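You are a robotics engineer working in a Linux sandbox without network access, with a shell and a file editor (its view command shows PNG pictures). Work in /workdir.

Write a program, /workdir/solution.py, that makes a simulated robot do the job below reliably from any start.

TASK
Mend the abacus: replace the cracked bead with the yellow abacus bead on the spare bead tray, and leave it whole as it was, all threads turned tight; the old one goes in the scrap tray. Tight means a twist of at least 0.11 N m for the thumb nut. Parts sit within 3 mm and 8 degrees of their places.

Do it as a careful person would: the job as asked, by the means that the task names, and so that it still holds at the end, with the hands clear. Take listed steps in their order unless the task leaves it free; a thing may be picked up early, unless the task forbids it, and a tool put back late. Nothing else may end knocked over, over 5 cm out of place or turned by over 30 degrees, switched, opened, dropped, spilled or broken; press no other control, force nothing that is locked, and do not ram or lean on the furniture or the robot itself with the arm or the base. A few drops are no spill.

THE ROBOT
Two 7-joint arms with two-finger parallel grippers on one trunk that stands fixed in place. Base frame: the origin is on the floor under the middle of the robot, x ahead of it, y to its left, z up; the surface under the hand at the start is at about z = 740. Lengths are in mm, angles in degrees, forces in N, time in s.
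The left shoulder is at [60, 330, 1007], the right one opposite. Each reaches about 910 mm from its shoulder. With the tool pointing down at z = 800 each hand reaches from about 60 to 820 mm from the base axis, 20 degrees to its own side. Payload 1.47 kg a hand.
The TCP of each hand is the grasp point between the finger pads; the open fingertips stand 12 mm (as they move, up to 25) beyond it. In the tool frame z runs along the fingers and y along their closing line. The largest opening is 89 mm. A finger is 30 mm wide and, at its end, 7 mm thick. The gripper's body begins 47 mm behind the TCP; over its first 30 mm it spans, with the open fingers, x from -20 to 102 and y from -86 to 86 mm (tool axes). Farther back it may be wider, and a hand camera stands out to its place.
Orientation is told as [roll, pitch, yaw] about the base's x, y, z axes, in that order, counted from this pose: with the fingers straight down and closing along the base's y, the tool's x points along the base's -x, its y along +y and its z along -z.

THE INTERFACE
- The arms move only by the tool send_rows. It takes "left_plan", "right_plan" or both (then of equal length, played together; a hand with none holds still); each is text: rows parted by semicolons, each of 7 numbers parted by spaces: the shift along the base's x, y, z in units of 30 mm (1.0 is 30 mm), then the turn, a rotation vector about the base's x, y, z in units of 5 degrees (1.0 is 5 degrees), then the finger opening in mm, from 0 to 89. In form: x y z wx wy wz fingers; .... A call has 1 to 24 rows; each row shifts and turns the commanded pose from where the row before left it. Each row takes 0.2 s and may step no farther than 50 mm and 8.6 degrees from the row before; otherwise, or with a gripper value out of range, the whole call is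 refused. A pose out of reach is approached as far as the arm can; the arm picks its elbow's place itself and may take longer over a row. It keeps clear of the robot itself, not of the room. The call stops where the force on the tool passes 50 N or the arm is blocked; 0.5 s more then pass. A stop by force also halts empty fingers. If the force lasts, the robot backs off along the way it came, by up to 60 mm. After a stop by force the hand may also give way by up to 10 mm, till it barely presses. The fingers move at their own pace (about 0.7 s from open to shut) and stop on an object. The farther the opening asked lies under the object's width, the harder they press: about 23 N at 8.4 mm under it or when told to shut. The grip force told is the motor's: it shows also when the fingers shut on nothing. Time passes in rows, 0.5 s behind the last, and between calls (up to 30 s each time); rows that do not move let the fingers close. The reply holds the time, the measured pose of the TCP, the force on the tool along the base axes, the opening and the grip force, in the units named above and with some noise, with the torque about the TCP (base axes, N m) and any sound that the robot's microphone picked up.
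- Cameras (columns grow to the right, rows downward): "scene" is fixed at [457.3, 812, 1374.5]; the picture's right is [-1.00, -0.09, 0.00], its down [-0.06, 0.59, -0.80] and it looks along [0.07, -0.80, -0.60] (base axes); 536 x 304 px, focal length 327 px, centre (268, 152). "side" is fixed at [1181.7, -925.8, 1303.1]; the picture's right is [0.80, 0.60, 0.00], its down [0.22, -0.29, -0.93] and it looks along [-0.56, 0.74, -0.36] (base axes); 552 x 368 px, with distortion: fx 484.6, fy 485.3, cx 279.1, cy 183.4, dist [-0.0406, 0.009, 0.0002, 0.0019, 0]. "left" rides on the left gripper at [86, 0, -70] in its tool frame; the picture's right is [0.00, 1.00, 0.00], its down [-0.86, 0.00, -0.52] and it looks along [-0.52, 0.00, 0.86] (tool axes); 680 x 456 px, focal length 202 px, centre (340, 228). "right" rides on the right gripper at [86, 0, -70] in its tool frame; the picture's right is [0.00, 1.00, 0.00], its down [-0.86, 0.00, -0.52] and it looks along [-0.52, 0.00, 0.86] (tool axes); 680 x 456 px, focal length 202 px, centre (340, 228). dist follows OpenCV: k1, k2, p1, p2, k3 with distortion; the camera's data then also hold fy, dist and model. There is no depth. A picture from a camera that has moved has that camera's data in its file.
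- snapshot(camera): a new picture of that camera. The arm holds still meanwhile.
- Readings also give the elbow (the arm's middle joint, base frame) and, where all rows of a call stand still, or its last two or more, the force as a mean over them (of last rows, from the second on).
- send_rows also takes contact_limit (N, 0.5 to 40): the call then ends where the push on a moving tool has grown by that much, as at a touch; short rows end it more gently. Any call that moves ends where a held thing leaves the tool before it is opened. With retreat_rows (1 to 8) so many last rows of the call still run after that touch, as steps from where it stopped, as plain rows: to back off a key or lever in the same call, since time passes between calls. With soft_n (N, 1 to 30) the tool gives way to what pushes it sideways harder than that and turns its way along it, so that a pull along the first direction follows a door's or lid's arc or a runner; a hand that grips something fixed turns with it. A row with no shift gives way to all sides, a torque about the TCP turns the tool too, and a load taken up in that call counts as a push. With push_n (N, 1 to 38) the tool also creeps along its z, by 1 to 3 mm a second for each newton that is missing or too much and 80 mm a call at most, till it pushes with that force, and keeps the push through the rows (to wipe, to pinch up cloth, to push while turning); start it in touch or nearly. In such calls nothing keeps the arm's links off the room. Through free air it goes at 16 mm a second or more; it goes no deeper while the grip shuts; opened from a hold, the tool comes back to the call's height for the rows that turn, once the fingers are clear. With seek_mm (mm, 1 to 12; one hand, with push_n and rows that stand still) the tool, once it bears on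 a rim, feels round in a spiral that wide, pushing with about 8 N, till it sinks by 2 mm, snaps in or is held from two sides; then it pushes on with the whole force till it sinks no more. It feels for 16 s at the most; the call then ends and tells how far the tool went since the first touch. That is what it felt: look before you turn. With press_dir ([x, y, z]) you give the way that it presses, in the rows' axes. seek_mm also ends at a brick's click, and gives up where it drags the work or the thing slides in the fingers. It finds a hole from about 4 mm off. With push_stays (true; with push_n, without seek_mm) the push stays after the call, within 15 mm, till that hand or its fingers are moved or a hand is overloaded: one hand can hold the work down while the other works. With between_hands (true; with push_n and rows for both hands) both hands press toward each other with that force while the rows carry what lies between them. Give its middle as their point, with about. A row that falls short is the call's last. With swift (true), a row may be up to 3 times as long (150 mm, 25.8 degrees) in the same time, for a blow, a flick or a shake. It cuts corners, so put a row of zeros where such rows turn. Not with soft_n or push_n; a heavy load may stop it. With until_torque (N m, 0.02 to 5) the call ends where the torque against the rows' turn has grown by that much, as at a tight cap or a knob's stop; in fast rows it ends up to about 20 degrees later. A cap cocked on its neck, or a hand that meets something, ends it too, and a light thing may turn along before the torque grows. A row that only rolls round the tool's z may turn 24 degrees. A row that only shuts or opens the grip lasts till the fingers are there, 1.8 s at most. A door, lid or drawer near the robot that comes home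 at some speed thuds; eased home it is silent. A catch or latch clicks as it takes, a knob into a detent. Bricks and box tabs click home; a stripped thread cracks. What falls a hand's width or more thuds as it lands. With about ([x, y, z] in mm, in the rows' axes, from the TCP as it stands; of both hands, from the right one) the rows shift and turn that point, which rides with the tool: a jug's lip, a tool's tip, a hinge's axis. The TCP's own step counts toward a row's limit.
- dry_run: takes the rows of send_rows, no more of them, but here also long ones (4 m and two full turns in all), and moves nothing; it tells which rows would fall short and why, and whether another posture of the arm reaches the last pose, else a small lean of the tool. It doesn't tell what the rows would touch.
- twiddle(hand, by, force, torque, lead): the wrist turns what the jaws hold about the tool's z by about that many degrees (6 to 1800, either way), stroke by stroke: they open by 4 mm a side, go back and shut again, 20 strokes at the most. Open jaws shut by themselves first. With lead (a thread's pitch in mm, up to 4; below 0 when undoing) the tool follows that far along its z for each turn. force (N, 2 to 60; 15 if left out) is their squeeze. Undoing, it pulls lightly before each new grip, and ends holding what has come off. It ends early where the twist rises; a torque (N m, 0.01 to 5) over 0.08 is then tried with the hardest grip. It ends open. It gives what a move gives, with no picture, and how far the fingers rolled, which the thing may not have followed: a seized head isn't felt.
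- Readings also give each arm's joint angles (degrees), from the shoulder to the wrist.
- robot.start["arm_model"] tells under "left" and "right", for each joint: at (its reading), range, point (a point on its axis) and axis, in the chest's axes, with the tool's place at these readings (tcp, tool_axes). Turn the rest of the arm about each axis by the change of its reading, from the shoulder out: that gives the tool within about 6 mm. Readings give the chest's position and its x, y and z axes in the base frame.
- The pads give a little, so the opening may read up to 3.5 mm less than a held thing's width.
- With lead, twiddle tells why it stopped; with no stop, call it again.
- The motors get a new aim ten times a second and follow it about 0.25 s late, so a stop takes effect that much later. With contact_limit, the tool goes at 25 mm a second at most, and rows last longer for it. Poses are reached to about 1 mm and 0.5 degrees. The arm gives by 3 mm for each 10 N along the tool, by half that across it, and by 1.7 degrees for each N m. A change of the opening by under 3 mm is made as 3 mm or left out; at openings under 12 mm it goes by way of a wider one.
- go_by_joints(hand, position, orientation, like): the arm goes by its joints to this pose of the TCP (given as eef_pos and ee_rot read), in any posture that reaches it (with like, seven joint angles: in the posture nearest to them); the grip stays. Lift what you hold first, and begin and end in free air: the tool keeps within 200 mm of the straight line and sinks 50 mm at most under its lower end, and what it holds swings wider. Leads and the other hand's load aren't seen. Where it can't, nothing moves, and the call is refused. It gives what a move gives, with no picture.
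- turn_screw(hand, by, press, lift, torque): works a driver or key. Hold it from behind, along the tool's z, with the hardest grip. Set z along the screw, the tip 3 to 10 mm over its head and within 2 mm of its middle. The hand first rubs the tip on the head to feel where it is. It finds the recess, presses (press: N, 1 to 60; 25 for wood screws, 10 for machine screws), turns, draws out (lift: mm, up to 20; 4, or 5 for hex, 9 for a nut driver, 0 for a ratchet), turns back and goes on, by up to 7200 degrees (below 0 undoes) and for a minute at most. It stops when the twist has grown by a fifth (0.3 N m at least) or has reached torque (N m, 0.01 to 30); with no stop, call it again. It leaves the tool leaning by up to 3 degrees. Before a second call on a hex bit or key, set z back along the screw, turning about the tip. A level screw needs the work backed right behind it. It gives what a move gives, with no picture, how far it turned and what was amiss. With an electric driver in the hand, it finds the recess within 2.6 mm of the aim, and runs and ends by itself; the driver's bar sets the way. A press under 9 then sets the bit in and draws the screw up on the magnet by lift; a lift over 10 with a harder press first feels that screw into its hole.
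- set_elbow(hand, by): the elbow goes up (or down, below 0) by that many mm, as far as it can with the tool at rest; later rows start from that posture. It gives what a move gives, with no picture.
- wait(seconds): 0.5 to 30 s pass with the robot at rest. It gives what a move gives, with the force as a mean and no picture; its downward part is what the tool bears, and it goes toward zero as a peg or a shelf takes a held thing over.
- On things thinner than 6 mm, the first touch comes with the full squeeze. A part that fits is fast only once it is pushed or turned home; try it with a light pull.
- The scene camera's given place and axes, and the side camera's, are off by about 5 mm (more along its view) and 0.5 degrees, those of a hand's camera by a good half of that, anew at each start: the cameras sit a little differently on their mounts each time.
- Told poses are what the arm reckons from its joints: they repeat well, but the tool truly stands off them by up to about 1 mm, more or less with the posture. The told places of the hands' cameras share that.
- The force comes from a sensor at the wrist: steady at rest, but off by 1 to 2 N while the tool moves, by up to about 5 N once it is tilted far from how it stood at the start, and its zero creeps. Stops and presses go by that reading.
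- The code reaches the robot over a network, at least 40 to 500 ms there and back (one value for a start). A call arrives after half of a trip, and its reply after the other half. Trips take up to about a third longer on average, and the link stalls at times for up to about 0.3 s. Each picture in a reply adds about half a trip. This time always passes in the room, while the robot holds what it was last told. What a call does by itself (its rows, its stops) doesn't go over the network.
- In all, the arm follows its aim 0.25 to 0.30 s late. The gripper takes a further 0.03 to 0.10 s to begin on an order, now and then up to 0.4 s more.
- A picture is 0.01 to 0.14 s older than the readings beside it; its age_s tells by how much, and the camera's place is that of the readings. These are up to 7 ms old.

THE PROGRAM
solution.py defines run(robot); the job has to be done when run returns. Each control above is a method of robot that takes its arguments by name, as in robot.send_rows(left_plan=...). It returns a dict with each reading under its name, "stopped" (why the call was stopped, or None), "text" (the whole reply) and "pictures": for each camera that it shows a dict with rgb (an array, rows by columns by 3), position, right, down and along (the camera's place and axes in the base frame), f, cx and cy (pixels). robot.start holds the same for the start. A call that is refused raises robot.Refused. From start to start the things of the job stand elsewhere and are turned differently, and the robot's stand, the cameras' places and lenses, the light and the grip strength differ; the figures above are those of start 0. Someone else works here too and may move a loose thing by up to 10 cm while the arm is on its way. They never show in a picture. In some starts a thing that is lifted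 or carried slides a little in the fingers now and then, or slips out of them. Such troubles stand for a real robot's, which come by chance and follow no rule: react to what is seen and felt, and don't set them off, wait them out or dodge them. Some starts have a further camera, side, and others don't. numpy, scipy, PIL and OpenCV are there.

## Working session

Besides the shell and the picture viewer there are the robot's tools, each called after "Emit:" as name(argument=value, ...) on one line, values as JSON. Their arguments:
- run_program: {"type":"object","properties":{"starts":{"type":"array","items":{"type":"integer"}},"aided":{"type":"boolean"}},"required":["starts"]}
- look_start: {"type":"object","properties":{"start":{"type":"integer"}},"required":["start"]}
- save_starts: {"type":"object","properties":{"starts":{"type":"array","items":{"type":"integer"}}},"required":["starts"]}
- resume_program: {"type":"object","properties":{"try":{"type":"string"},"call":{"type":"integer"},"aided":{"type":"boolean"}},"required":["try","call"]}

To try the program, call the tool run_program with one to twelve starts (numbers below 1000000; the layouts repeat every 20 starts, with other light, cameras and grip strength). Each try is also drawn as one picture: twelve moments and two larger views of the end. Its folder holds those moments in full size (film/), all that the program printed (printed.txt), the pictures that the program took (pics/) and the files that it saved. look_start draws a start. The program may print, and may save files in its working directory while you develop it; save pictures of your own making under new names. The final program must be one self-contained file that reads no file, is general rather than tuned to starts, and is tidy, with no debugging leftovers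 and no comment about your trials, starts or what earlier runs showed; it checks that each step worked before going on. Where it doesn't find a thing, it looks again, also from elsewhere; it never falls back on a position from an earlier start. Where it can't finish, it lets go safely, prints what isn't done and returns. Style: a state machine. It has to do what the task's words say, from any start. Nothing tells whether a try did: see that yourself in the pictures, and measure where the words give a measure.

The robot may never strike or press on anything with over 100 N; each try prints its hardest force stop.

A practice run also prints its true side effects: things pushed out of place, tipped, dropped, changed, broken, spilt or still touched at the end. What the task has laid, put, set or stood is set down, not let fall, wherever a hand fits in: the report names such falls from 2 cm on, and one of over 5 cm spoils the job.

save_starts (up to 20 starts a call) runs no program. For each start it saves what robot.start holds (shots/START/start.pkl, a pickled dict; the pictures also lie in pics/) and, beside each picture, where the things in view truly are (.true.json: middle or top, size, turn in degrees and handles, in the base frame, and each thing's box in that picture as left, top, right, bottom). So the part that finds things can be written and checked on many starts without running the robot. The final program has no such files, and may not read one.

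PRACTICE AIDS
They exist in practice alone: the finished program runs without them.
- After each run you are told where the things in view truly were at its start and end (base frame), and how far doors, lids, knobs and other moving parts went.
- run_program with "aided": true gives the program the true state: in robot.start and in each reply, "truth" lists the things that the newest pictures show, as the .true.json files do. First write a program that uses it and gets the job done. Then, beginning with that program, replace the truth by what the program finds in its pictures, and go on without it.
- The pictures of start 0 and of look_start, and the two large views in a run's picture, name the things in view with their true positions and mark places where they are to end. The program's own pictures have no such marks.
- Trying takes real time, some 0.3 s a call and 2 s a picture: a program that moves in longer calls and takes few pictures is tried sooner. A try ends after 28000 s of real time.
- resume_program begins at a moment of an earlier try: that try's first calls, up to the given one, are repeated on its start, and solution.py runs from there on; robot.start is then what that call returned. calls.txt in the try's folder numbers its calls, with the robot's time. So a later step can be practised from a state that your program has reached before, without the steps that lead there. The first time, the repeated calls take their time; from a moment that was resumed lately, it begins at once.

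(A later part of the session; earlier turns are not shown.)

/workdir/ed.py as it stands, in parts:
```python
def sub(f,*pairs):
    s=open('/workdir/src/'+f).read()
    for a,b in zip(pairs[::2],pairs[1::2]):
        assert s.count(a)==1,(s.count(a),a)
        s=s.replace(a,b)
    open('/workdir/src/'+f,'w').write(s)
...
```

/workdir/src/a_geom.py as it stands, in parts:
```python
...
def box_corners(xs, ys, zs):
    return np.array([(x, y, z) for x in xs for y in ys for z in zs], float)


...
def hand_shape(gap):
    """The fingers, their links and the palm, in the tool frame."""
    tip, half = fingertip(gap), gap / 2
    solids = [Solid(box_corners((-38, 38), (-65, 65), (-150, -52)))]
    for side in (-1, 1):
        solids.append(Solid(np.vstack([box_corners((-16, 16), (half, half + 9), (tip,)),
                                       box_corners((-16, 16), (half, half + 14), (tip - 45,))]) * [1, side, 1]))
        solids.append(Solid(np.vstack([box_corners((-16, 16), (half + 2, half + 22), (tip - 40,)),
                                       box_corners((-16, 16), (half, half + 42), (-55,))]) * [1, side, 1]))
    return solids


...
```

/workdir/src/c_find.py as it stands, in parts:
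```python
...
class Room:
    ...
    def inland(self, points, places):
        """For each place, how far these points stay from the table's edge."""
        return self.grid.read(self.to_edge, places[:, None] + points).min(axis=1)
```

```bash
cd /workdir && cat src/g_plan.py src/z_dev.py dev.py mk.sh ed.py
```

```text
# ---------------------------------------------------------------- choosing grips and places

def seat_heading(bench, arm, part):
    """The heading with which that arm serves the part's seat, or None."""
    foot, options = bench.seat(part, CLEAR_OF_RODS), []
    for turn_angle in part.turns:
        heading = arm.unwound(bench.abacus.yaw + turn_angle, foot)
        wound = abs(heading - arm.facing(foot))
        if wound < WRIST_RANGE - 15 - part.tilt and arm.reaches(part.tcp(foot, heading), heading, part.tilt):
            options.append((turn_angle != part.turn, wound, heading))
    return min(options)[2] if options else None


def table_heading(arm, part, pose, room, least=0.0):
    """The heading that leaves that arm's hand most room at a part lying there, or None."""
    options = []
    for heading, penalty in part.headings(pose):
        heading = arm.unwound(heading, pose.p)
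        wound = abs(heading - arm.facing(pose.p))
        if wound < WRIST_RANGE - 15 - part.tilt and arm.reaches(part.tcp(pose.p, heading) + 60 * UP, heading, part.tilt):
            clearance = room.clearance(part.hand_around(heading), pose.p[None])[0]
            if clearance >= least:
                options.append((min(clearance, 25) - wound / 20 - penalty, heading))
    return max(options)[1] if options else None


def spot_clearance(part, room, places, heading):
    outline = part.outline(Pose.upright(np.zeros(3), heading - 90))
    return np.minimum(room.clearance(np.vstack([outline, part.hand_around(heading)]), places),
                      room.inland(outline, places) - 15)


def free_spot(bench, arms, part, room):
    """A place near the abacus where the first arm can set the part down, and where all can take it up."""
    places = Grid((250, 900), (-750, 950), 12.0).points(TABLE).reshape(-1, 3)
    places = places[(room.clearance(np.zeros((1, 3)), places) > 20) & (room.inland(np.zeros((1, 3)), places) > 30)]
    headings, costs = np.arange(-135.0, 136.0, 15.0), []
    for arm in arms:
        away = places - SHOULDERS[arm.side]
        cost = np.full((len(headings), len(places)), np.inf)
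        for row, heading in zip(cost, headings):
            wound = np.abs(heading - bearing(away.T))
            stretch = spare_reach(arm.side, part.tcp(places, heading) + 60 * UP, heading, part.tilt)
            usable = (wound < 100 - part.tilt) & (stretch > 35) & (np.hypot(*away.T[:2]) > 350 + 3 * part.tilt)
            if usable.any():
                clearance = spot_clearance(part, room, places[usable], heading)
                row[usable] = np.where(clearance > 8, wound[usable] / 10 - 4 * np.minimum(clearance, 20), np.inf)
        costs.append(cost)
    total = costs[0] + sum(cost.min(axis=0) for cost in costs[1:]) + np.linalg.norm(places - bench.abacus.p, axis=1) / 10
    if not np.isfinite(total).any():
        raise Setback(f'there is no room to set the {part.name} down')
    heading, place = np.unravel_index(total.argmin(), total.shape)
    return Pose.upright(places[place], headings[heading] - 90)


def tool_for(part, foot, heading):
    """The TCP, heading and tilt that stand the held part upright at foot, turned as that heading means it to be."""
    up = part.in_hand.R[:, 2]
    tilt = np.degrees(np.arctan2(up[0], -up[2]))
    heading += wrap(heading - 90 - Pose(foot, tool_axes(heading, tilt) @ part.in_hand.R).yaw, 180)
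    return foot - tool_axes(heading, tilt) @ part.in_hand.p, heading, tilt


def free_shift(bench, cost_of):
    """The cheapest shift of the abacus that ends on free table; cost_of prices an array of shifts."""
    shifts = Grid.around(np.zeros(2), 160, 4.0).points(0.0).reshape(-1, 3)
    base = box_corners((-40, 0, 40), np.linspace(-110, 110, 12), (0,)) @ bench.abacus.R.T
    room, places = bench.room(abacus=False), bench.abacus.p + shifts
    cost = np.where((room.clearance(base, places) > 6) & (room.inland(base, places) > 3), cost_of(shifts), np.inf)
    return shifts[cost.argmin()] if np.isfinite(cost).any() else None


# ---- development hooks
import pickle as _pk, time as _tm, traceback as _tb, builtins as _bi
LOG = []; TAG = ['']; NOTES = []; MOUNTS = {}; JOB = []; T0 = _tm.time()
_call = Link.call
def _logged(self, control, **arguments):
    t = _tm.time()
    reply = _call(self, control, **arguments)
    pics = {c: {k: v for k, v in p.items() if k != 'rgb'} for c, p in reply.get('pictures', {}).items()}
    bench = None
    if control == 'snapshot' and JOB:
        b = JOB[0].bench; P = lambda p: None if p is None else (p.p.copy(), p.R.copy())
        bench = dict(abacus=P(b.abacus), tray=b.scrap_tray, parts=[(p.place.name, P(p.pose), P(p.in_hand), p.seat.copy(), P(p.spot)) for p in b.parts])
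    LOG.append(dict(control=control, args=arguments, reply={k: v for k, v in reply.items() if k != 'pictures' and not k.startswith(('left_', 'right_', 'chest'))}, pics=pics, tag=TAG[0], wall=_tm.time() - t, bench=bench,
                    read={k: v for k, v in self.readings.items() if k.startswith(('left_', 'right_', 'clock'))}, mounts=dict(MOUNTS)))
    if len(LOG) % 100 == 0: _save()
    return reply
Link.call = _logged
_look = Arm.look
def _looked(self):
    MOUNTS[self.side] = self.mount
    return _look(self)
Arm.look = _looked
def _save():
    _pk.dump(LOG, open('log.pkl', 'wb')); open('notes.txt', 'w').write('\n'.join(NOTES) + '\n')
def note(*a): NOTES.append('[%d %.0fs] ' % (len(LOG), LOG[-1]['read']['clock'] if LOG else 0) + ' '.join(map(str, a)))
def print(*a): note('PRINT', *a); _bi.print('[%d]' % len(LOG), TAG[0], *[str(x)[:160] for x in a])
np.set_printoptions(precision=1, suppress=True, linewidth=200)
def _wrap_state(name):
    f = getattr(Job, name)
    def g(self):
        TAG[0] = name + ':' + (self.part.name if self.part else ''); note('==', TAG[0], self.arm and self.arm.side, 'wall %.0f' % (_tm.time() - T0))
        return f(self)
    setattr(Job, name, g)
for _s in State:
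    if _s.name not in ('DONE', 'PLAN'): _wrap_state(_s.name.lower())
_fit = fit; LAST = [0]
def fit(*a, **k):
    r = _fit(*a, **k); LAST[0] = r[1]; return r
def _wrap(cls, name, show):
    f = getattr(cls, name)
    def g(self, *a, **k):
        r = f(self, *a, **k); note('  ', name, show(self, a, r)); return r
    setattr(cls, name, g)
_wrap(Bench, 'measure_abacus', lambda b, a, r: '%s %s %.1f s%.2f' % (r, b.abacus.p, b.abacus.yaw, LAST[0]) if b.abacus else r)
_wrap(Bench, 'measure_held', lambda b, a, r: '%s %s %s s%.2f' % (r, b.held.in_hand.p, Rotation.from_matrix(b.held.in_hand.R.T @ tool_axes(90, b.held.tilt).T).as_rotvec(degrees=True), LAST[0]))
_wrap(Bench, 'refine', lambda b, a, r: '%s %s %.1f s%.2f' % (a[0].name, r[0].p, r[0].yaw, r[1]))
_wrap(Bench, 'sight_scrap_tray', lambda b, a, r: b.scrap_tray if r else r)
_wrap(Bench, 'height_over_seat', lambda b, a, r: (a[0].name, r))
_wrap(Job, 'calibrate_camera', lambda j, a, r: (j.arm.side, j.arm.mount.round(2).tolist(), j.bench.abacus.p))
_wrap(Job, 'lower_onto', lambda j, a, r: '%s off %s F%s' % (r, j.arm.pose.p - a[0], j.arm.read('contact_force')))
_wrap(Arm, 'feel', lambda m, a, r: '%s to %s at %s F%s' % (r, np.asarray(a[0]), m.pose.p, m.read('contact_force')))
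_wrap(Arm, 'roll', lambda m, a, r: '%.0f %s at %s hd %.0f F%s Tz %.2f' % (a[0], r, m.pose.p, m.heading, m.read('contact_force'), m.read('wrist_torque')[2]))
def run(robot):
    JOB.append(Job(robot))
    try: JOB[0].run()
    except Exception: _bi.print(_tb.format_exc()[-900:])
    _bi.print('calls', len(LOG), 'clock', LOG[-1]['read']['clock'], 'wall %.0f' % (_tm.time() - T0)); _save()
import pickle,glob,json,os,sys,time
import numpy as np, cv2
exec(compile(''.join(open(f).read() for f in sorted(glob.glob('/workdir/src/[a-y]_*.py'))),'all','exec'))
def toolpose(rd,h):
    return Pose(rd[h+'_eef_pos'],Rotation.from_euler('xyz',rd[h+'_ee_rot'],degrees=True).as_matrix()@np.diag([-1.,1,-1]))
def load(run,mount=np.zeros(6)):
    out=[]
    for s in pickle.load(open(f'/workdir/runs/{run}/shots.pkl','rb')):
        h=s['cam']; v=View(s['pic'],mount,toolpose(s['read'],h),s['read'][h+'_finger_gap']) if h in('left','right') else View(s['pic'])
        v.tag=s['tag']; v.read=s['read']; v.raw=s['pic']['rgb']; out.append(v)
    return out
def overlay(v,items,sc=3,pad=25,box=None,hand=False,text=''):
    im=cv2.resize(np.ascontiguousarray(getattr(v,'raw',v.rgb.astype('u1'))),None,fx=sc,fy=sc,interpolation=cv2.INTER_CUBIC); P=[]
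    for it in items:
        e=Edges(v,it[0],it[1],2,*it[2:]); ok=e.agreement() if len(e.points) else []
        for p,o in zip(e.pixels,ok):
            cv2.circle(im,tuple(int(round(a)) for a in (p+.5)*sc-.5),1,(0,255,0) if o else (255,0,255),-1)
        P.append(e.pixels)
    if hand:
        for s in v.hand:
            px=v.project(v.tool(np.vstack([np.linspace(a,b,8) for a in s.corners for b in s.corners]))); px=px[px[:,0]>-900]
            if len(px): cv2.polylines(im,[cv2.convexHull(((px+.5)*sc).astype('i4'))],True,(0,255,255),1)
    if box is None:
        P=np.vstack(P); 
        box=(max(0,P[:,0].min()-pad),max(0,P[:,1].min()-pad),P[:,0].max()+pad,P[:,1].max()+pad) if len(P) else (0,0,680,456)
    l,t,r,b=[int(a*sc) for a in box]; im=im[t:b,l:r].copy()
    cv2.putText(im,getattr(v,'tag','')+' '+text,(3,14),0,0.5,(0,255,255),1); return im
def sheet(ims,width=1900,name='a'):
    rows=[[]]; w=0
    for i in ims:
        i=i[:,:width]
        if w+i.shape[1]>width: rows.append([]); w=0
        rows[-1].append(i); w+=i.shape[1]
    H=[max(i.shape[0] for i in r) for r in rows]; W=np.zeros((sum(H),max(sum(i.shape[1] for i in r) for r in rows),3),'u1'); y=0
    for r,h in zip(rows,H):
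        x=0
        for i in r: W[y:y+i.shape[0],x:x+i.shape[1]]=i if i.ndim==3 else i[...,None]; x+=i.shape[1]
        y+=h
    cv2.imwrite(f'/workdir/v/{name}.png',W[...,::-1])
def truth_abacus(rd):
    t=[t for t in rd['truth'] if t['name']=='abacus base'][0]
    return Pose.upright([*t['centre'][:2],740],t['yaw']+90)
np.set_printoptions(precision=2,suppress=True,linewidth=200)
def start_views(s):
    d=pickle.load(open(f'/workdir/shots/{s}/start.pkl','rb')); out={}
    for c,p in d['pictures'].items():
        v=View(p,np.zeros(6),toolpose(d,c),89) if c in('left','right') else View(p); v.raw=p['rgb']; v.tag=f'{s}{c}'; out[c]=v
    T=[t for f in glob.glob(f'/workdir/shots/{s}/pics/*.true.json') for t in json.load(open(f))['things']]
    return out,T
sh=lambda S,y,z:[s.shifted(np.array([0,y,z],float)) for s in S]
FULL=frame_shape()+bead_shape('yellow',0,78)+sh(bar_shape(4.3,7),0,BEAM_SEAT)+sum([bead_shape('red',y,126) for y in(-50,0,50)],[])+sh(bar_shape(3.6,3.6),0,RAIL_SEAT)+sh(nut_shape(),0,170)
def readlog(run): return pickle.load(open(f'/workdir/runs/{run}/log.pkl','rb'))
def logviews(run,tags=None,mount=None):
    L=readlog(run); F=sorted(glob.glob(f'/workdir/runs/{run}/pics/*.json'),key=lambda f:int(os.path.basename(f).split('_')[0])); M={}
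    for f in F:
        j=json.load(open(f)); M[(tuple(np.round(j['position'],1)),j.get('age_s'))]=f[:-4]+'png'
    out=[]
    for n,k in enumerate(L):
        if k['control']!='snapshot' or (tags and not any(t in k['tag'] for t in tags)): continue
        for c,p in k['pics'].items():
            f=M.get((tuple(np.round(p['position'],1)),p.get('age_s')))
            if f is None: continue
            rgb=cv2.imread(f)[...,::-1]; p={**p,'rgb':rgb}
            v=View(p,k['mounts'].get(c,np.zeros(6)) if mount is None else mount,toolpose(k['read'],c),k['read'][c+'_finger_gap']) if c in('left','right') else View(p)
            v.raw=rgb; v.tag=f"{n+1} {k['tag']}"; v.read=k['read']; v.n=n+1; out.append(v)
    return out
cat src/[a-y]_*.py src/z_dev.py $1 > solution.py
def sub(f,*pairs):
    s=open('/workdir/src/'+f).read()
    for a,b in zip(pairs[::2],pairs[1::2]):
        assert s.count(a)==1,(s.count(a),a)
        s=s.replace(a,b)
    open('/workdir/src/'+f,'w').write(s)
def between(f,a,b,new):
    s=open('/workdir/src/'+f).read(); i=s.index(a); j=s.index(b,i+1) if b else len(s)
    open('/workdir/src/'+f,'w').write(s[:i]+new+s[j:])
```

```bash
cd /workdir && cat src/h_job.py
```

```text
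# ---------------------------------------------------------------- the job

class State(Enum):
    (PLAN, FIND_ABACUS, SURVEY, FETCH_CLOSER, UNSCREW, TAKE_OFF, PARK, SCRAP, LOCATE, PICK_UP, PUT_ON, SCREW_DOWN,
     PUT_BACK, CHECK, RECOVER, GIVE_UP, DONE) = range(17)


STROKE = 2 * WRIST_RANGE
TIGHT_TWIST = 0.18
ATTEMPTS = 5


class Job:
    """The state machine.  Each state is the method of its name and returns the next; a Setback leads to RECOVER."""

    def __init__(self, robot):
        self.link = Link(robot)
        self.arms = [Arm(self.link, side) for side in SHOULDERS]
        self.bench = Bench()
        self.start_views = [View(picture) for picture in robot.start['pictures'].values()]
        self.arm = self.part = None
        self.abacus_lost = True
        self.undone = 0.0          # how far the nut is turned back from its seat
        self.tight = True
        self.fetched = np.zeros(3)
        self.setbacks = Counter()

    def run(self):
        state = State.PLAN
        while state is not State.DONE:
            try:
                state = getattr(self, state.name.lower())()
            except Setback as setback:
                state = self.after_setback(state, setback)

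    def after_setback(self, state, setback):
        print(f'{state.name.lower()}: {setback}')
        if isinstance(setback, Slipped) and self.bench.held:
            self.lose(self.bench.held)
        self.setbacks[state, self.part] += 1
        return State.RECOVER if self.setbacks[state, self.part] < ATTEMPTS else State.GIVE_UP

    # ------------------------------------------------------------ states

    def plan(self):
        """Choose the next step from where the parts are."""
        bench = self.bench
        self.part = bench.held
        if self.abacus_lost:
            return State.FIND_ABACUS
        if self.part is bench.cracked:
            return State.SCRAP if self.delivers(self.arm, self.part) else State.PARK
        if self.part:
            assembling = bench.cracked.place is not Place.ABACUS
            return State.PUT_ON if assembling and self.delivers(self.arm, self.part) else State.PARK
        if bench.scrap_tray is None or bench.spare.pose is None:
            return State.SURVEY
        if bench.at(Place.UNKNOWN):
            self.part = bench.at(Place.UNKNOWN)[0]
            return State.LOCATE
        if bench.cracked.place is Place.ABACUS:
            self.part = bench.at(Place.ABACUS)[0]
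            if self.part is not bench.nut:
                return State.TAKE_OFF
            return State.UNSCREW if any(map(self.serves_all, self.arms)) else State.FETCH_CLOSER
        for self.part in [bench.cracked, bench.spare] + bench.upper_parts[::-1]:
            if self.part.place is Place.TABLE:
                return State.PICK_UP
        if not self.tight:
            return State.SCREW_DOWN
        return State.PUT_BACK if self.fetched.any() else State.CHECK

    def find_abacus(self):
        """Search the wide views for the abacus and go and look closely."""
        self.take_over(self.arm or self.arms[0])
        for views in self.wide_views():
            for rough in search_abacus(views)[:2]:
                if self.start_views:
                    self.arm.square_up(rough.p)
                    self.start_views = None
                view = self.arm.look_from(at_height(rough.p, 1040), self.arm.facing(rough.p), 15)
                if self.bench.measure_abacus([view], rough):
                    self.abacus_lost = False
                    return State.PLAN
        raise Setback('the abacus is not to be seen')

    def survey(self):
        """Chart the table, and find the scrap tray and the spare bead."""
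        for arm in self.arms:
            if self.use(arm):
                self.look_around()
            if self.bench.scrap_tray is not None and self.bench.spare.pose is not None:
                return State.PLAN
        raise Setback(f'the {"scrap tray" if self.bench.scrap_tray is None else "spare bead"} is not to be seen')

    def fetch_closer(self):
        """Bring an abacus that stands too far off within reach."""
        ends = np.array([part.tcp(self.bench.seat(part, CLEAR_OF_RODS), 0) for part in self.bench.upper_parts])

        def cost_of(shifts):
            stretch = np.max([spare_reach(arm.side, ends + shifts[:, None]).min(axis=1) for arm in self.arms], axis=0)
            return np.where(stretch > REACH_MARGIN + 8, np.linalg.norm(shifts, axis=1), np.inf)

        shift = free_shift(self.bench, cost_of)
        if shift is None:
            raise Setback('there is no room for the abacus within reach')
        self.carry_abacus(shift)
        return State.PLAN

    def put_back(self):
        shift = free_shift(self.bench, lambda shifts: np.linalg.norm(shifts + self.fetched, axis=1))
        if shift is not None and np.linalg.norm(shift) > 5:
            self.carry_abacus(-self.fetched if np.linalg.norm(shift + self.fetched) < 8 else shift)
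        self.fetched = np.zeros(3)
        return State.PLAN

    def unscrew(self):
        nut = self.bench.nut
        self.use(self.choose(self.serves_all))
        arm = self.arm
        self.keep_spots()
        self.grip_on_abacus(nut, arm.facing(self.bench.abacus.p) - WRIST_RANGE)
        self.tight = False
        for _ in range(14):
            if arm.roll(STROKE, rise=STROKE / 360):
                raise Setback('the hand was stopped while undoing the nut')
            self.wind_nut(STROKE)
            if self.undone > 1400:
                resting = arm.aim.p
                if not arm.feel(resting + 8 * UP, 2.5, 1.5):
                    self.lift_off(nut, Pose.upright(self.bench.seat(nut), arm.heading - 90), resting)
                    return State.PLAN
                arm.drive(resting)
            self.regrip_nut(-STROKE)
        raise Setback('the nut does not come off')

    def take_off(self):
        bench, part = self.bench, self.part
        fitting = self.serves_all if part in bench.upper_parts else lambda arm: self.delivers(arm, part)
        self.use(self.choose(lambda arm: self.serves(arm, part), fitting))
        self.grip_on_abacus(part, seat_heading(bench, self.arm, part))
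        part.turn = min(part.turns, key=lambda angle: abs(wrap(self.arm.heading - bench.abacus.yaw - angle)))
        self.lift_off(part, Pose.upright(bench.seat(part), self.arm.heading - 90), self.arm.pose.p)
        return State.PLAN

    def park(self):
        """Set the held part down on free table: to keep it, or to pass it to the other arm."""
        bench, part = self.bench, self.part
        passing = bench.cracked.place is not Place.ABACUS
        arms = [self.arm] + [arm for arm in self.arms if passing and arm is not self.arm]
        for _ in range(4):
            if part.spot is None or not self.arm.reaches(part.tcp(part.spot.p, part.spot.yaw + 90) + 60 * UP,
                                                         part.spot.yaw + 90, part.tilt):
                part.spot = free_spot(bench, arms, part, bench.room(part))
            heading = self.arm.unwound(part.spot.yaw + 90, part.spot.p)
            self.watch(self.arm.look_over(part.spot.p, heading, part.tilt))
            foot, part.spot = part.spot.p, None
            if spot_clearance(part, bench.room(part), foot[None], heading)[0] > 4:
                self.set_down(part, foot, heading)
                return State.PLAN
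        raise Setback(f'no free place for the {part.name} holds good')

    def scrap(self):
        bench, part = self.bench, self.part
        self.find_scrap_tray()
        heading = self.scrap_heading(self.arm)
        if heading is None:
            return State.PLAN
        self.set_down(part, bench.scrap_tray + TRAY_FLOOR * UP, heading)
        self.check_scrap()
        return State.PLAN

    def locate(self):
        """Look for a part that is not where it was: on its seat, round the last place known, then everywhere."""
        bench, part = self.bench, self.part
        if apart(part.pose.p, bench.seat(part)) < 60 and self.seated(part):
            part.place = Place.ABACUS
            return State.PLAN
        self.arm.fingers(89)
        for view in self.views_of(part.pose.p):
            if bench.sight(part, view, view.camera.p, 1.2 * (view.camera.p[2] - TABLE)):
                return State.PLAN
        raise Setback(f'the {part.name} is not to be seen')

    def pick_up(self):
        bench, part = self.bench, self.part

        def heading_of(arm, least=0):
            room = bench.room(part, tray=part.pose.p if part is bench.spare else None)
            return table_heading(arm, part, part.pose, room, least)

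        self.use(self.choose(lambda arm: heading_of(arm) is not None, lambda arm: heading_of(arm, 5) is not None,
                             lambda arm: self.delivers(arm, part)))
        arm = self.arm
        arm.fingers(part.opening)
        view = arm.look_over(part.pose.p, heading_of(arm), part.tilt)
        if not bench.sight(part, view, part.pose.p, 125):
            part.place = Place.UNKNOWN
            raise Setback(f'the {part.name} is no longer there')
        bench.chart(view)
        heading = heading_of(arm)
        if heading is None:
            raise Setback(f'the {part.name} lies out of reach')
        yaw = part.pose.yaw
        grip = lambda up: (part.tcp(part.pose.p, heading) + up * UP, heading + wrap(part.pose.yaw - yaw), part.tilt)
        arm.travel(*grip(55))
        self.look_at_lying(part, 8)
        arm.move(*grip(40))
        if not arm.slide(grip(0)[0]) and arm.pose.p[2] > grip(3)[0][2]:
            raise Setback(f'the fingers met something above the {part.name}')
        self.look_at_lying(part, 3)
        arm.grasp(part.width)
        self.hold(part, Pose.upright(part.pose.p, arm.heading - 90), arm.pose.p)
        arm.move(arm.aim.p + 50 * UP, step=20)
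        self.watch_load(arm.look())
        return State.PLAN

    def put_on(self):
        """Thread the held part onto its rods and let go of it on its seat."""
        bench, part, arm = self.bench, self.part, self.arm
        is_nut = part is bench.nut
        heading = arm.facing(bench.abacus.p) + WRIST_RANGE if is_nut else seat_heading(bench, arm, part)
        yaw = bench.abacus.yaw
        over_seat = lambda height: tool_for(part, bench.seat(part, height), heading + wrap(bench.abacus.yaw - yaw))
        point, heading_now, tilt = over_seat(CLEAR_OF_RODS + 10)
        aside = -60 * towards(heading_now) if part.tilt else 35 * towards(heading_now + 90)
        self.look_at_abacus(arm.look_from(point + aside, heading_now, tilt))
        arm.move(*over_seat(CLEAR_OF_RODS - 2))
        self.look_at_abacus(arm.look())
        miss = self.trial_offset(part, heading)
        point, heading_now, tilt = over_seat(CLEAR_OF_RODS - 3)
        arm.move(point + miss, heading_now, tilt)
        seat = over_seat(part.seat[2])[0] + miss
        if not self.lower_onto(seat, over_seat(RAIL_SEAT)[0][2]):
            raise Setback(f'the {part.name} stopped {arm.pose.p[2] - seat[2]:.0f} mm above its seat')
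        if is_nut:
            arm.roll(-STROKE, push_n=3)
            self.wind_nut(-STROKE)
        self.let_go(part, Place.ABACUS)
        if not self.seated(part):
            self.lose(part, bench.seat(part))
            raise Setback(f'the {part.name} is not on its seat')
        return State.PLAN

    def screw_down(self):
        nut = self.bench.nut
        self.use(self.choose(lambda arm: self.serves(arm, nut)))
        arm = self.arm
        self.grip_on_abacus(nut, arm.facing(self.bench.abacus.p) + WRIST_RANGE)
        for _ in range(14):
            heading = arm.heading
            stopped = arm.roll(-STROKE, step=23.9 if self.undone > 2.5 * STROKE else 12.5, push_n=3, until_torque=0.06)
            self.wind_nut(arm.heading - heading)
            if stopped and self.tighten():
                self.wind_nut(-self.undone)
                self.let_go(nut, Place.ABACUS)
                self.tight = self.seated(nut, within=1.6)
                if not self.tight:
                    raise Setback('the nut binds above the rail')
                return State.PLAN
            self.regrip_nut(arm.facing(arm.aim.p) + WRIST_RANGE - arm.heading)
        raise Setback('the nut does not get tight')

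    def check(self):
        """Look the finished work over, then clear the hands away."""
        self.part = self.bench.cracked
        self.check_scrap()
        self.arm.rest()
        print('The abacus is mended: the spare bead is on, the nut is tight and the cracked bead is in the scrap tray.')
        return State.DONE

    def recover(self):
        """Get the hand out of whatever it was doing."""
        arm = self.arm
        if not self.bench.held and arm.grip == 0:
            arm.fingers(self.part.seat_opening if self.part else 45)
        arm.aim = arm.pose
        top = TABLE + CLEAR_OF_RODS + 32
        if arm.aim.p[2] < top - 3 and not arm.slide(arm.within_reach(at_height(arm.aim.p, top), arm.heading, arm.tilt)):
            if self.bench.held and apart(arm.aim.p, self.bench.seat(self.bench.held)) < 25:
                self.let_go(self.bench.held, Place.ABACUS)
            raise Setback('the hand does not come free')
        arm.rise()
        return State.PLAN

    def give_up(self):
        bench = self.bench
        for step in (self.recover, self.set_load_down, self.recover):
            try:
                step()
            except Setback as setback:
                print(f'while letting go: {setback}')
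        wanted = {part: Place.SCRAP_TRAY if part is bench.cracked else Place.ABACUS for part in bench.parts}
        left = [f'the {part.name} is not in its place' for part in bench.parts if part.place is not wanted[part]]
        print('Not done:', '; '.join(left + ['the nut is not tight'] * (not self.tight)) or 'the last check')
        return State.DONE

    # ------------------------------------------------------------ which arm

    def serves(self, arm, part):
        return seat_heading(self.bench, arm, part) is not None

    def serves_all(self, arm):
        return all(self.serves(arm, part) for part in self.bench.upper_parts)

    def scrap_heading(self, arm):
        bench = self.bench
        room = bench.room(bench.cracked, bench.scrap_tray)
        return table_heading(arm, bench.cracked, Pose(bench.scrap_tray), room, least=12)

    def delivers(self, arm, part):
        return self.scrap_heading(arm) is not None if part is self.bench.cracked else self.serves(arm, part)

    def choose(self, *needs):
        """The arm that meets the needs, the first of which is a must; the one at work if both do."""
        arm = min(self.arms, key=lambda arm: [not need(arm) for need in needs] + [arm is not self.arm])
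        if not needs[0](arm):
            raise Setback('neither arm reaches there')
        return arm

    def take_over(self, arm):
        """Make that arm the one at work, with the other out of its way."""
        if arm is not self.arm:
            next(other for other in self.arms if other is not arm).rest()
            self.arm = arm
            if self.bench.abacus is not None:
                arm.square_up(self.bench.abacus.p)

    def use(self, arm):
        """Put that arm to work; the first time, its camera is calibrated and it looks round.  Tells if it was ready."""
        self.take_over(arm)
        ready = arm.calibrated
        if not ready:
            self.calibrate_camera()
            self.look_around()
        return ready

    # ------------------------------------------------------------ looking

    def calibrate_camera(self):
        arm, bench = self.arm, self.bench
        place, facing = bench.abacus.p, arm.facing(bench.abacus.p)
        views = [arm.look_from(at_height(place, 1040), facing, 15)]
        self.abacus_lost = not bench.measure_abacus(views, bench.abacus)
        if self.abacus_lost:
            raise Setback('the abacus has moved')
        views += [arm.look_from(at_height(place, z), facing + swing, tilt)
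                  for swing, z, tilt in ((-125, 1000, 0), (-45, 985, 35), (45, 985, 0), (125, 1000, 0))]
        found = calibrate(views, bench.abacus_shape(), bench.abacus)
        if found is None:
            raise Setback('the views of the abacus do not agree')
        (arm.mount, bench.abacus), arm.calibrated = found, True
        for view in views:
            self.take_in(view)

    def look_around(self):
        self.arm.fingers(50)
        for view in self.arm.look_around():
            self.take_in(view)

    def take_in(self, view):
        bench = self.bench
        if bench.spare.pose is None:
            bench.sight(bench.spare, view, view.camera.p, 1.1 * (view.camera.p[2] - TABLE))
        bench.sight_scrap_tray(view)
        bench.chart(view)

    def wide_views(self):
        """Sets of views to search the abacus in."""
        scene = lambda: View(self.link.call('snapshot', camera='scene')['pictures']['scene'])
        if self.start_views:
            yield self.start_views
        yield [scene(), self.arm.look()]
        for view in self.arm.look_around():
            yield [scene(), view]

    def views_of(self, point):
        """Views of a place from several sides, then of the whole table."""
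        for swing in (0, -80, 80):
            yield self.arm.look_over(point, self.arm.facing(point) + swing, 20)
        for arm in [self.arm] if self.bench.held else sorted(self.arms, key=lambda arm: arm is not self.arm):
            self.use(arm)
            yield from arm.look_around()

    def watch_load(self, view):
        if self.bench.held and not self.bench.measure_held(view):
            raise Setback(f'the {self.bench.held.name} does not lie right in the fingers')

    def watch(self, view):
        self.watch_load(view)
        self.bench.chart(view)

    def look_at_abacus(self, view):
        self.watch_load(view)
        self.abacus_lost = not self.bench.measure_abacus([view])
        if self.abacus_lost:
            raise Setback('the abacus has moved')
        return view

    def look_at_lying(self, part, reach):
        pose, share = self.bench.refine(part, self.arm.look(), part.pose, reach)
        if share < 0.5:
            raise Setback(f'the {part.name} has moved')
        part.pose = pose

    def seated(self, part, within=3.0):
        """Whether the part is seen on its seat, from here or from another side."""
        arm, bench = self.arm, self.bench
        foot, heading, tilt = bench.seat(part), arm.heading, arm.tilt
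        for swing, lean in ((heading - arm.facing(foot), tilt), (0, 30), (-50, 30), (50, 30)):
            heading = arm.facing(foot) + swing
            view = self.look_at_abacus(arm.look_from(at_height(foot, TRAVEL) - 2 * lean * towards(heading), heading, lean))
            height = bench.height_over_seat(part, view)
            if height is not None and height <= within:
                return True
        return False

    def find_scrap_tray(self):
        bench = self.bench
        for view in self.views_of(bench.scrap_tray):
            self.watch_load(view)
            if bench.sight_scrap_tray(view):
                bench.chart(view)
                return view
        raise Setback('the scrap tray is not to be seen')

    def check_scrap(self):
        bench, part = self.bench, self.bench.cracked
        view = self.find_scrap_tray()
        if not bench.sight(part, view, bench.scrap_tray, 125):
            part.place = Place.UNKNOWN
            raise Setback('the cracked bead is not to be seen in the scrap tray')
        if apart(part.pose.p, bench.scrap_tray) > 55:
            raise Setback('the cracked bead lies beside the scrap tray')
        part.place = Place.SCRAP_TRAY

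    # ------------------------------------------------------------ handling

    def keep_spots(self):
        """Share the free table out among the parts before any comes off, the long ones first."""
        bench = self.bench
        for part in sorted(bench.upper_parts, key=lambda part: not isinstance(part, Bar)):
            if part.spot is None and part.place is Place.ABACUS:
                part.spot = free_spot(bench, [self.arm], part, bench.room(part))

    def grip_on_abacus(self, part, heading):
        arm, bench = self.arm, self.bench
        arm.fingers(part.seat_opening)
        yaw = bench.abacus.yaw
        grip = lambda height: (part.tcp(bench.seat(part, height), heading), heading + wrap(bench.abacus.yaw - yaw), part.tilt)
        above = max(CLEAR_OF_RODS, part.seat[2] + 25)
        self.look_at_abacus(arm.look_from(grip(above + 20)[0] - 2 * part.tilt * towards(heading), heading, part.tilt))
        near = min(above, part.seat[2] + 45)
        arm.move(arm.within_reach(*grip(above)), *grip(above)[1:])
        if near < above and arm.feel(grip(near)[0]):
            raise Setback(f'the hand met something above the {part.name}')
        self.look_at_abacus(arm.look())
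        arm.move(arm.within_reach(*grip(near - 2)), *grip(near)[1:])
        if not arm.slide(grip(None)[0]) and arm.pose.p[2] > grip(None)[0][2] + 2:
            raise Setback(f'the fingers met something above the {part.name}')
        arm.grasp(part.width)

    def hold(self, part, pose, tcp):
        """Note the part as held; it stood at pose when the TCP was at that point."""
        part.in_hand, part.place = Pose(tcp, self.arm.pose.R).inverse() * pose, Place.HAND
        part.in_hand.p[1] = 0.0

    def lose(self, part, point=None):
        pose = self.arm.pose * part.in_hand
        part.pose, part.place = Pose.upright(at_height(pose.p if point is None else point, TABLE), pose.yaw), Place.UNKNOWN

    def lift_off(self, part, pose, tcp):
        self.hold(part, pose, tcp)
        if not self.arm.slide(at_height(self.arm.aim.p, tcp[2] + CLEAR_OF_RODS - part.seat[2])):
            raise Setback(f'the {part.name} sticks on its rods')
        self.look_at_abacus(self.arm.look())

    def let_go(self, part, place):
        arm = self.arm
        pose = arm.pose * part.in_hand
        part.pose, part.place = Pose.upright(pose.p, pose.yaw), place
        arm.fingers(part.seat_opening if place is Place.ABACUS else part.opening)
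        if not arm.slide(arm.aim.p + 22 * UP):
            raise Setback(f'the fingers do not come free of the {part.name}')
        arm.rise(TABLE + CLEAR_OF_RODS + 30)

    def set_down(self, part, foot, heading):
        arm = self.arm
        point, heading, tilt = tool_for(part, foot, heading)
        arm.travel(point + 45 * UP, heading, tilt)
        self.watch_load(arm.look())
        if not arm.slide(point + 7 * UP):
            raise Setback(f'something is in the way of the {part.name}')
        if not arm.feel(point - 7 * UP, step=2.0):
            raise Setback(f'the {part.name} did not touch down')
        self.let_go(part, Place.TABLE)

    def set_load_down(self):
        self.part = self.bench.held
        if self.part:
            self.park()

    def trial_offset(self, part, heading):
        """After a miss, the next try is made a little to one side."""
        along, across = [(0, 0), (0, 0), (2, 0), (-2, 0), (0, 2)][self.setbacks[State.PUT_ON, part] % 5]
        return along * towards(heading) + across * towards(heading + 90)

    def lower_onto(self, seat, entered):
        """Lower the held part, slowly past the tips of the rods; tells whether it came to rest at the seat."""
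        arm = self.arm
        for height, step in ((max(entered, seat[2] + 4), 2.0), (seat[2] + 4, 4.5)):
            if height < arm.aim.p[2] - 1.5 and not arm.slide(at_height(seat, height), step):
                return arm.pose.p[2] < seat[2] + 5
        return arm.feel(seat - 6 * UP, step=1.5)

    def wind_nut(self, angle):
        self.undone = max(self.undone + angle, 0.0)
        self.bench.nut.seat[2] = NUT_SEAT + min(self.undone / 360, THREAD_LENGTH)

    def regrip_nut(self, angle):
        """Open, turn the empty hand, and grip the nut again at its present height."""
        arm, nut = self.arm, self.bench.nut
        arm.fingers(nut.width + 11)
        if arm.roll(angle, rise=self.bench.seat(nut)[2] + nut.grip_height + 1 - arm.pose.p[2]):
            raise Setback('the open fingers met something at the nut')
        zero = arm.read('wrist_torque')[2]
        arm.grasp(nut.width)
        return zero

    def tighten(self):
        """Turn the seated nut on in small steps; tells whether the twist reached and held its mark."""
        arm = self.arm
        zero = self.regrip_nut(30 * round((arm.facing(arm.aim.p) + 30 - arm.heading) / 30) or 30)
        twist = lambda: arm.read('wrist_torque')[2] - zero
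        for _ in range(16):
            arm.roll(-2.0, push_n=5)
            if twist() > TIGHT_TWIST:
                self.link.call('wait', seconds=0.5)
                if twist() > TIGHT_TWIST - 0.03:
                    return True
        return False

    def carry_abacus(self, shift):
        """Lift the whole abacus a little by its nut and set it down shifted."""
        bench, handle = self.bench, LowBead('thumb nut', nut_shape(), 'black', 0, NUT_SEAT + 12)
        handle.width, handle.seat_opening = Nut.width, Nut.opening
        places = [bench.seat(handle, CLEAR_OF_RODS + 30) + offset for offset in (0, shift)]
        self.use(self.choose(lambda arm: all(arm.reaches(place, arm.facing(place), handle.tilt) for place in places)))
        arm = self.arm
        self.grip_on_abacus(handle, arm.facing(bench.abacus.p))
        start, before = arm.aim.p, bench.abacus
        try:
            arm.move(start + 8 * UP, step=3)
            if arm.feel(start + shift + 8 * UP, limit=4):
                raise Setback('the abacus met something')
            arm.feel(start + shift - 1.5 * UP, limit=6, step=1.5)
        finally:
            bench.abacus = before.shifted(at_height(arm.pose.p - start, 0))
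            self.fetched = self.fetched + bench.abacus.p - before.p
        arm.fingers(handle.seat_opening)
        arm.slide(arm.aim.p + 25 * UP)
        self.look_at_abacus(arm.look())


def run(robot):
    Job(robot).run()
```

```bash
cd /workdir && python3 - <<'E'
from ed import *
sub('a_geom.py',"box_corners((-38, 38), (-65, 65), (-150, -52))","box_corners((-38, 43), (-65, 65), (-150, -48))")
sub('g_plan.py',"room.inland(outline, places) - 15)","room.inland(outline, places) - 20)",
 "wound[usable] / 10 - 4 * np.minimum(clearance, 20), np.inf)","wound[usable] / 10 - 3 * np.minimum(clearance, 32), np.inf)",
 "    total = costs[0] + sum(cost.min(axis=0) for cost in costs[1:]) + np.linalg.norm(places - bench.abacus.p, axis=1) / 10\n",
 "    total = costs[0] + sum(cost.min(axis=0) for cost in costs[1:]) + np.linalg.norm(places - bench.abacus.p, axis=1) / 20\n")
E
cat t12.py; sh mk.sh x0.py; python3 -c "import solution"
```

```text
from dev import *
class R: pass
ims=[]
for s in (21,22,24,25,26,27,28,29):
    V=logviews(f'010_start{s}',['first','map','cal']); r=R(); r.start=dict(V[0].read,pictures={}); J=Job(r); b=J.bench
    for v in V: v.mount=V[-1].mount
    ok=b.measure_abacus(V[:1],search_abacus(V)[0]); t=time.time()
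    for v in V: J.take_in(v)
    t1=time.time(); J.arm=J.choose(J.serves_all); J.keep_spots()
    print(s,ok,b.scrap_tray,b.spare.pose.p,J.arm.side,'%.1f %.1f'%(t1-t,time.time()-t1),[(seat_heading(b,a,b.cracked) is not None,J.scrap_heading(a)) for a in J.arms],table_heading(J.arms[0],b.spare,b.spare.pose,b.room(b.spare,b.spare.pose.p)))
    Rm=b.room(); im=np.dstack([255-b.map.height*3]*3).astype('u1'); im[Rm.to_edge==0]=(60,60,120); im[Rm.to_things[198]==0]=(255,0,0)
    for p in b.upper_parts: b.map.grid.paint(im,p.outline(p.spot),(0,150,0))
    ims.append(cv2.resize(np.ascontiguousarray(im.swapaxes(0,1)[::-1,::-1][30:200]),None,fx=1.1,fy=1.1))
sheet(ims,2000)
```

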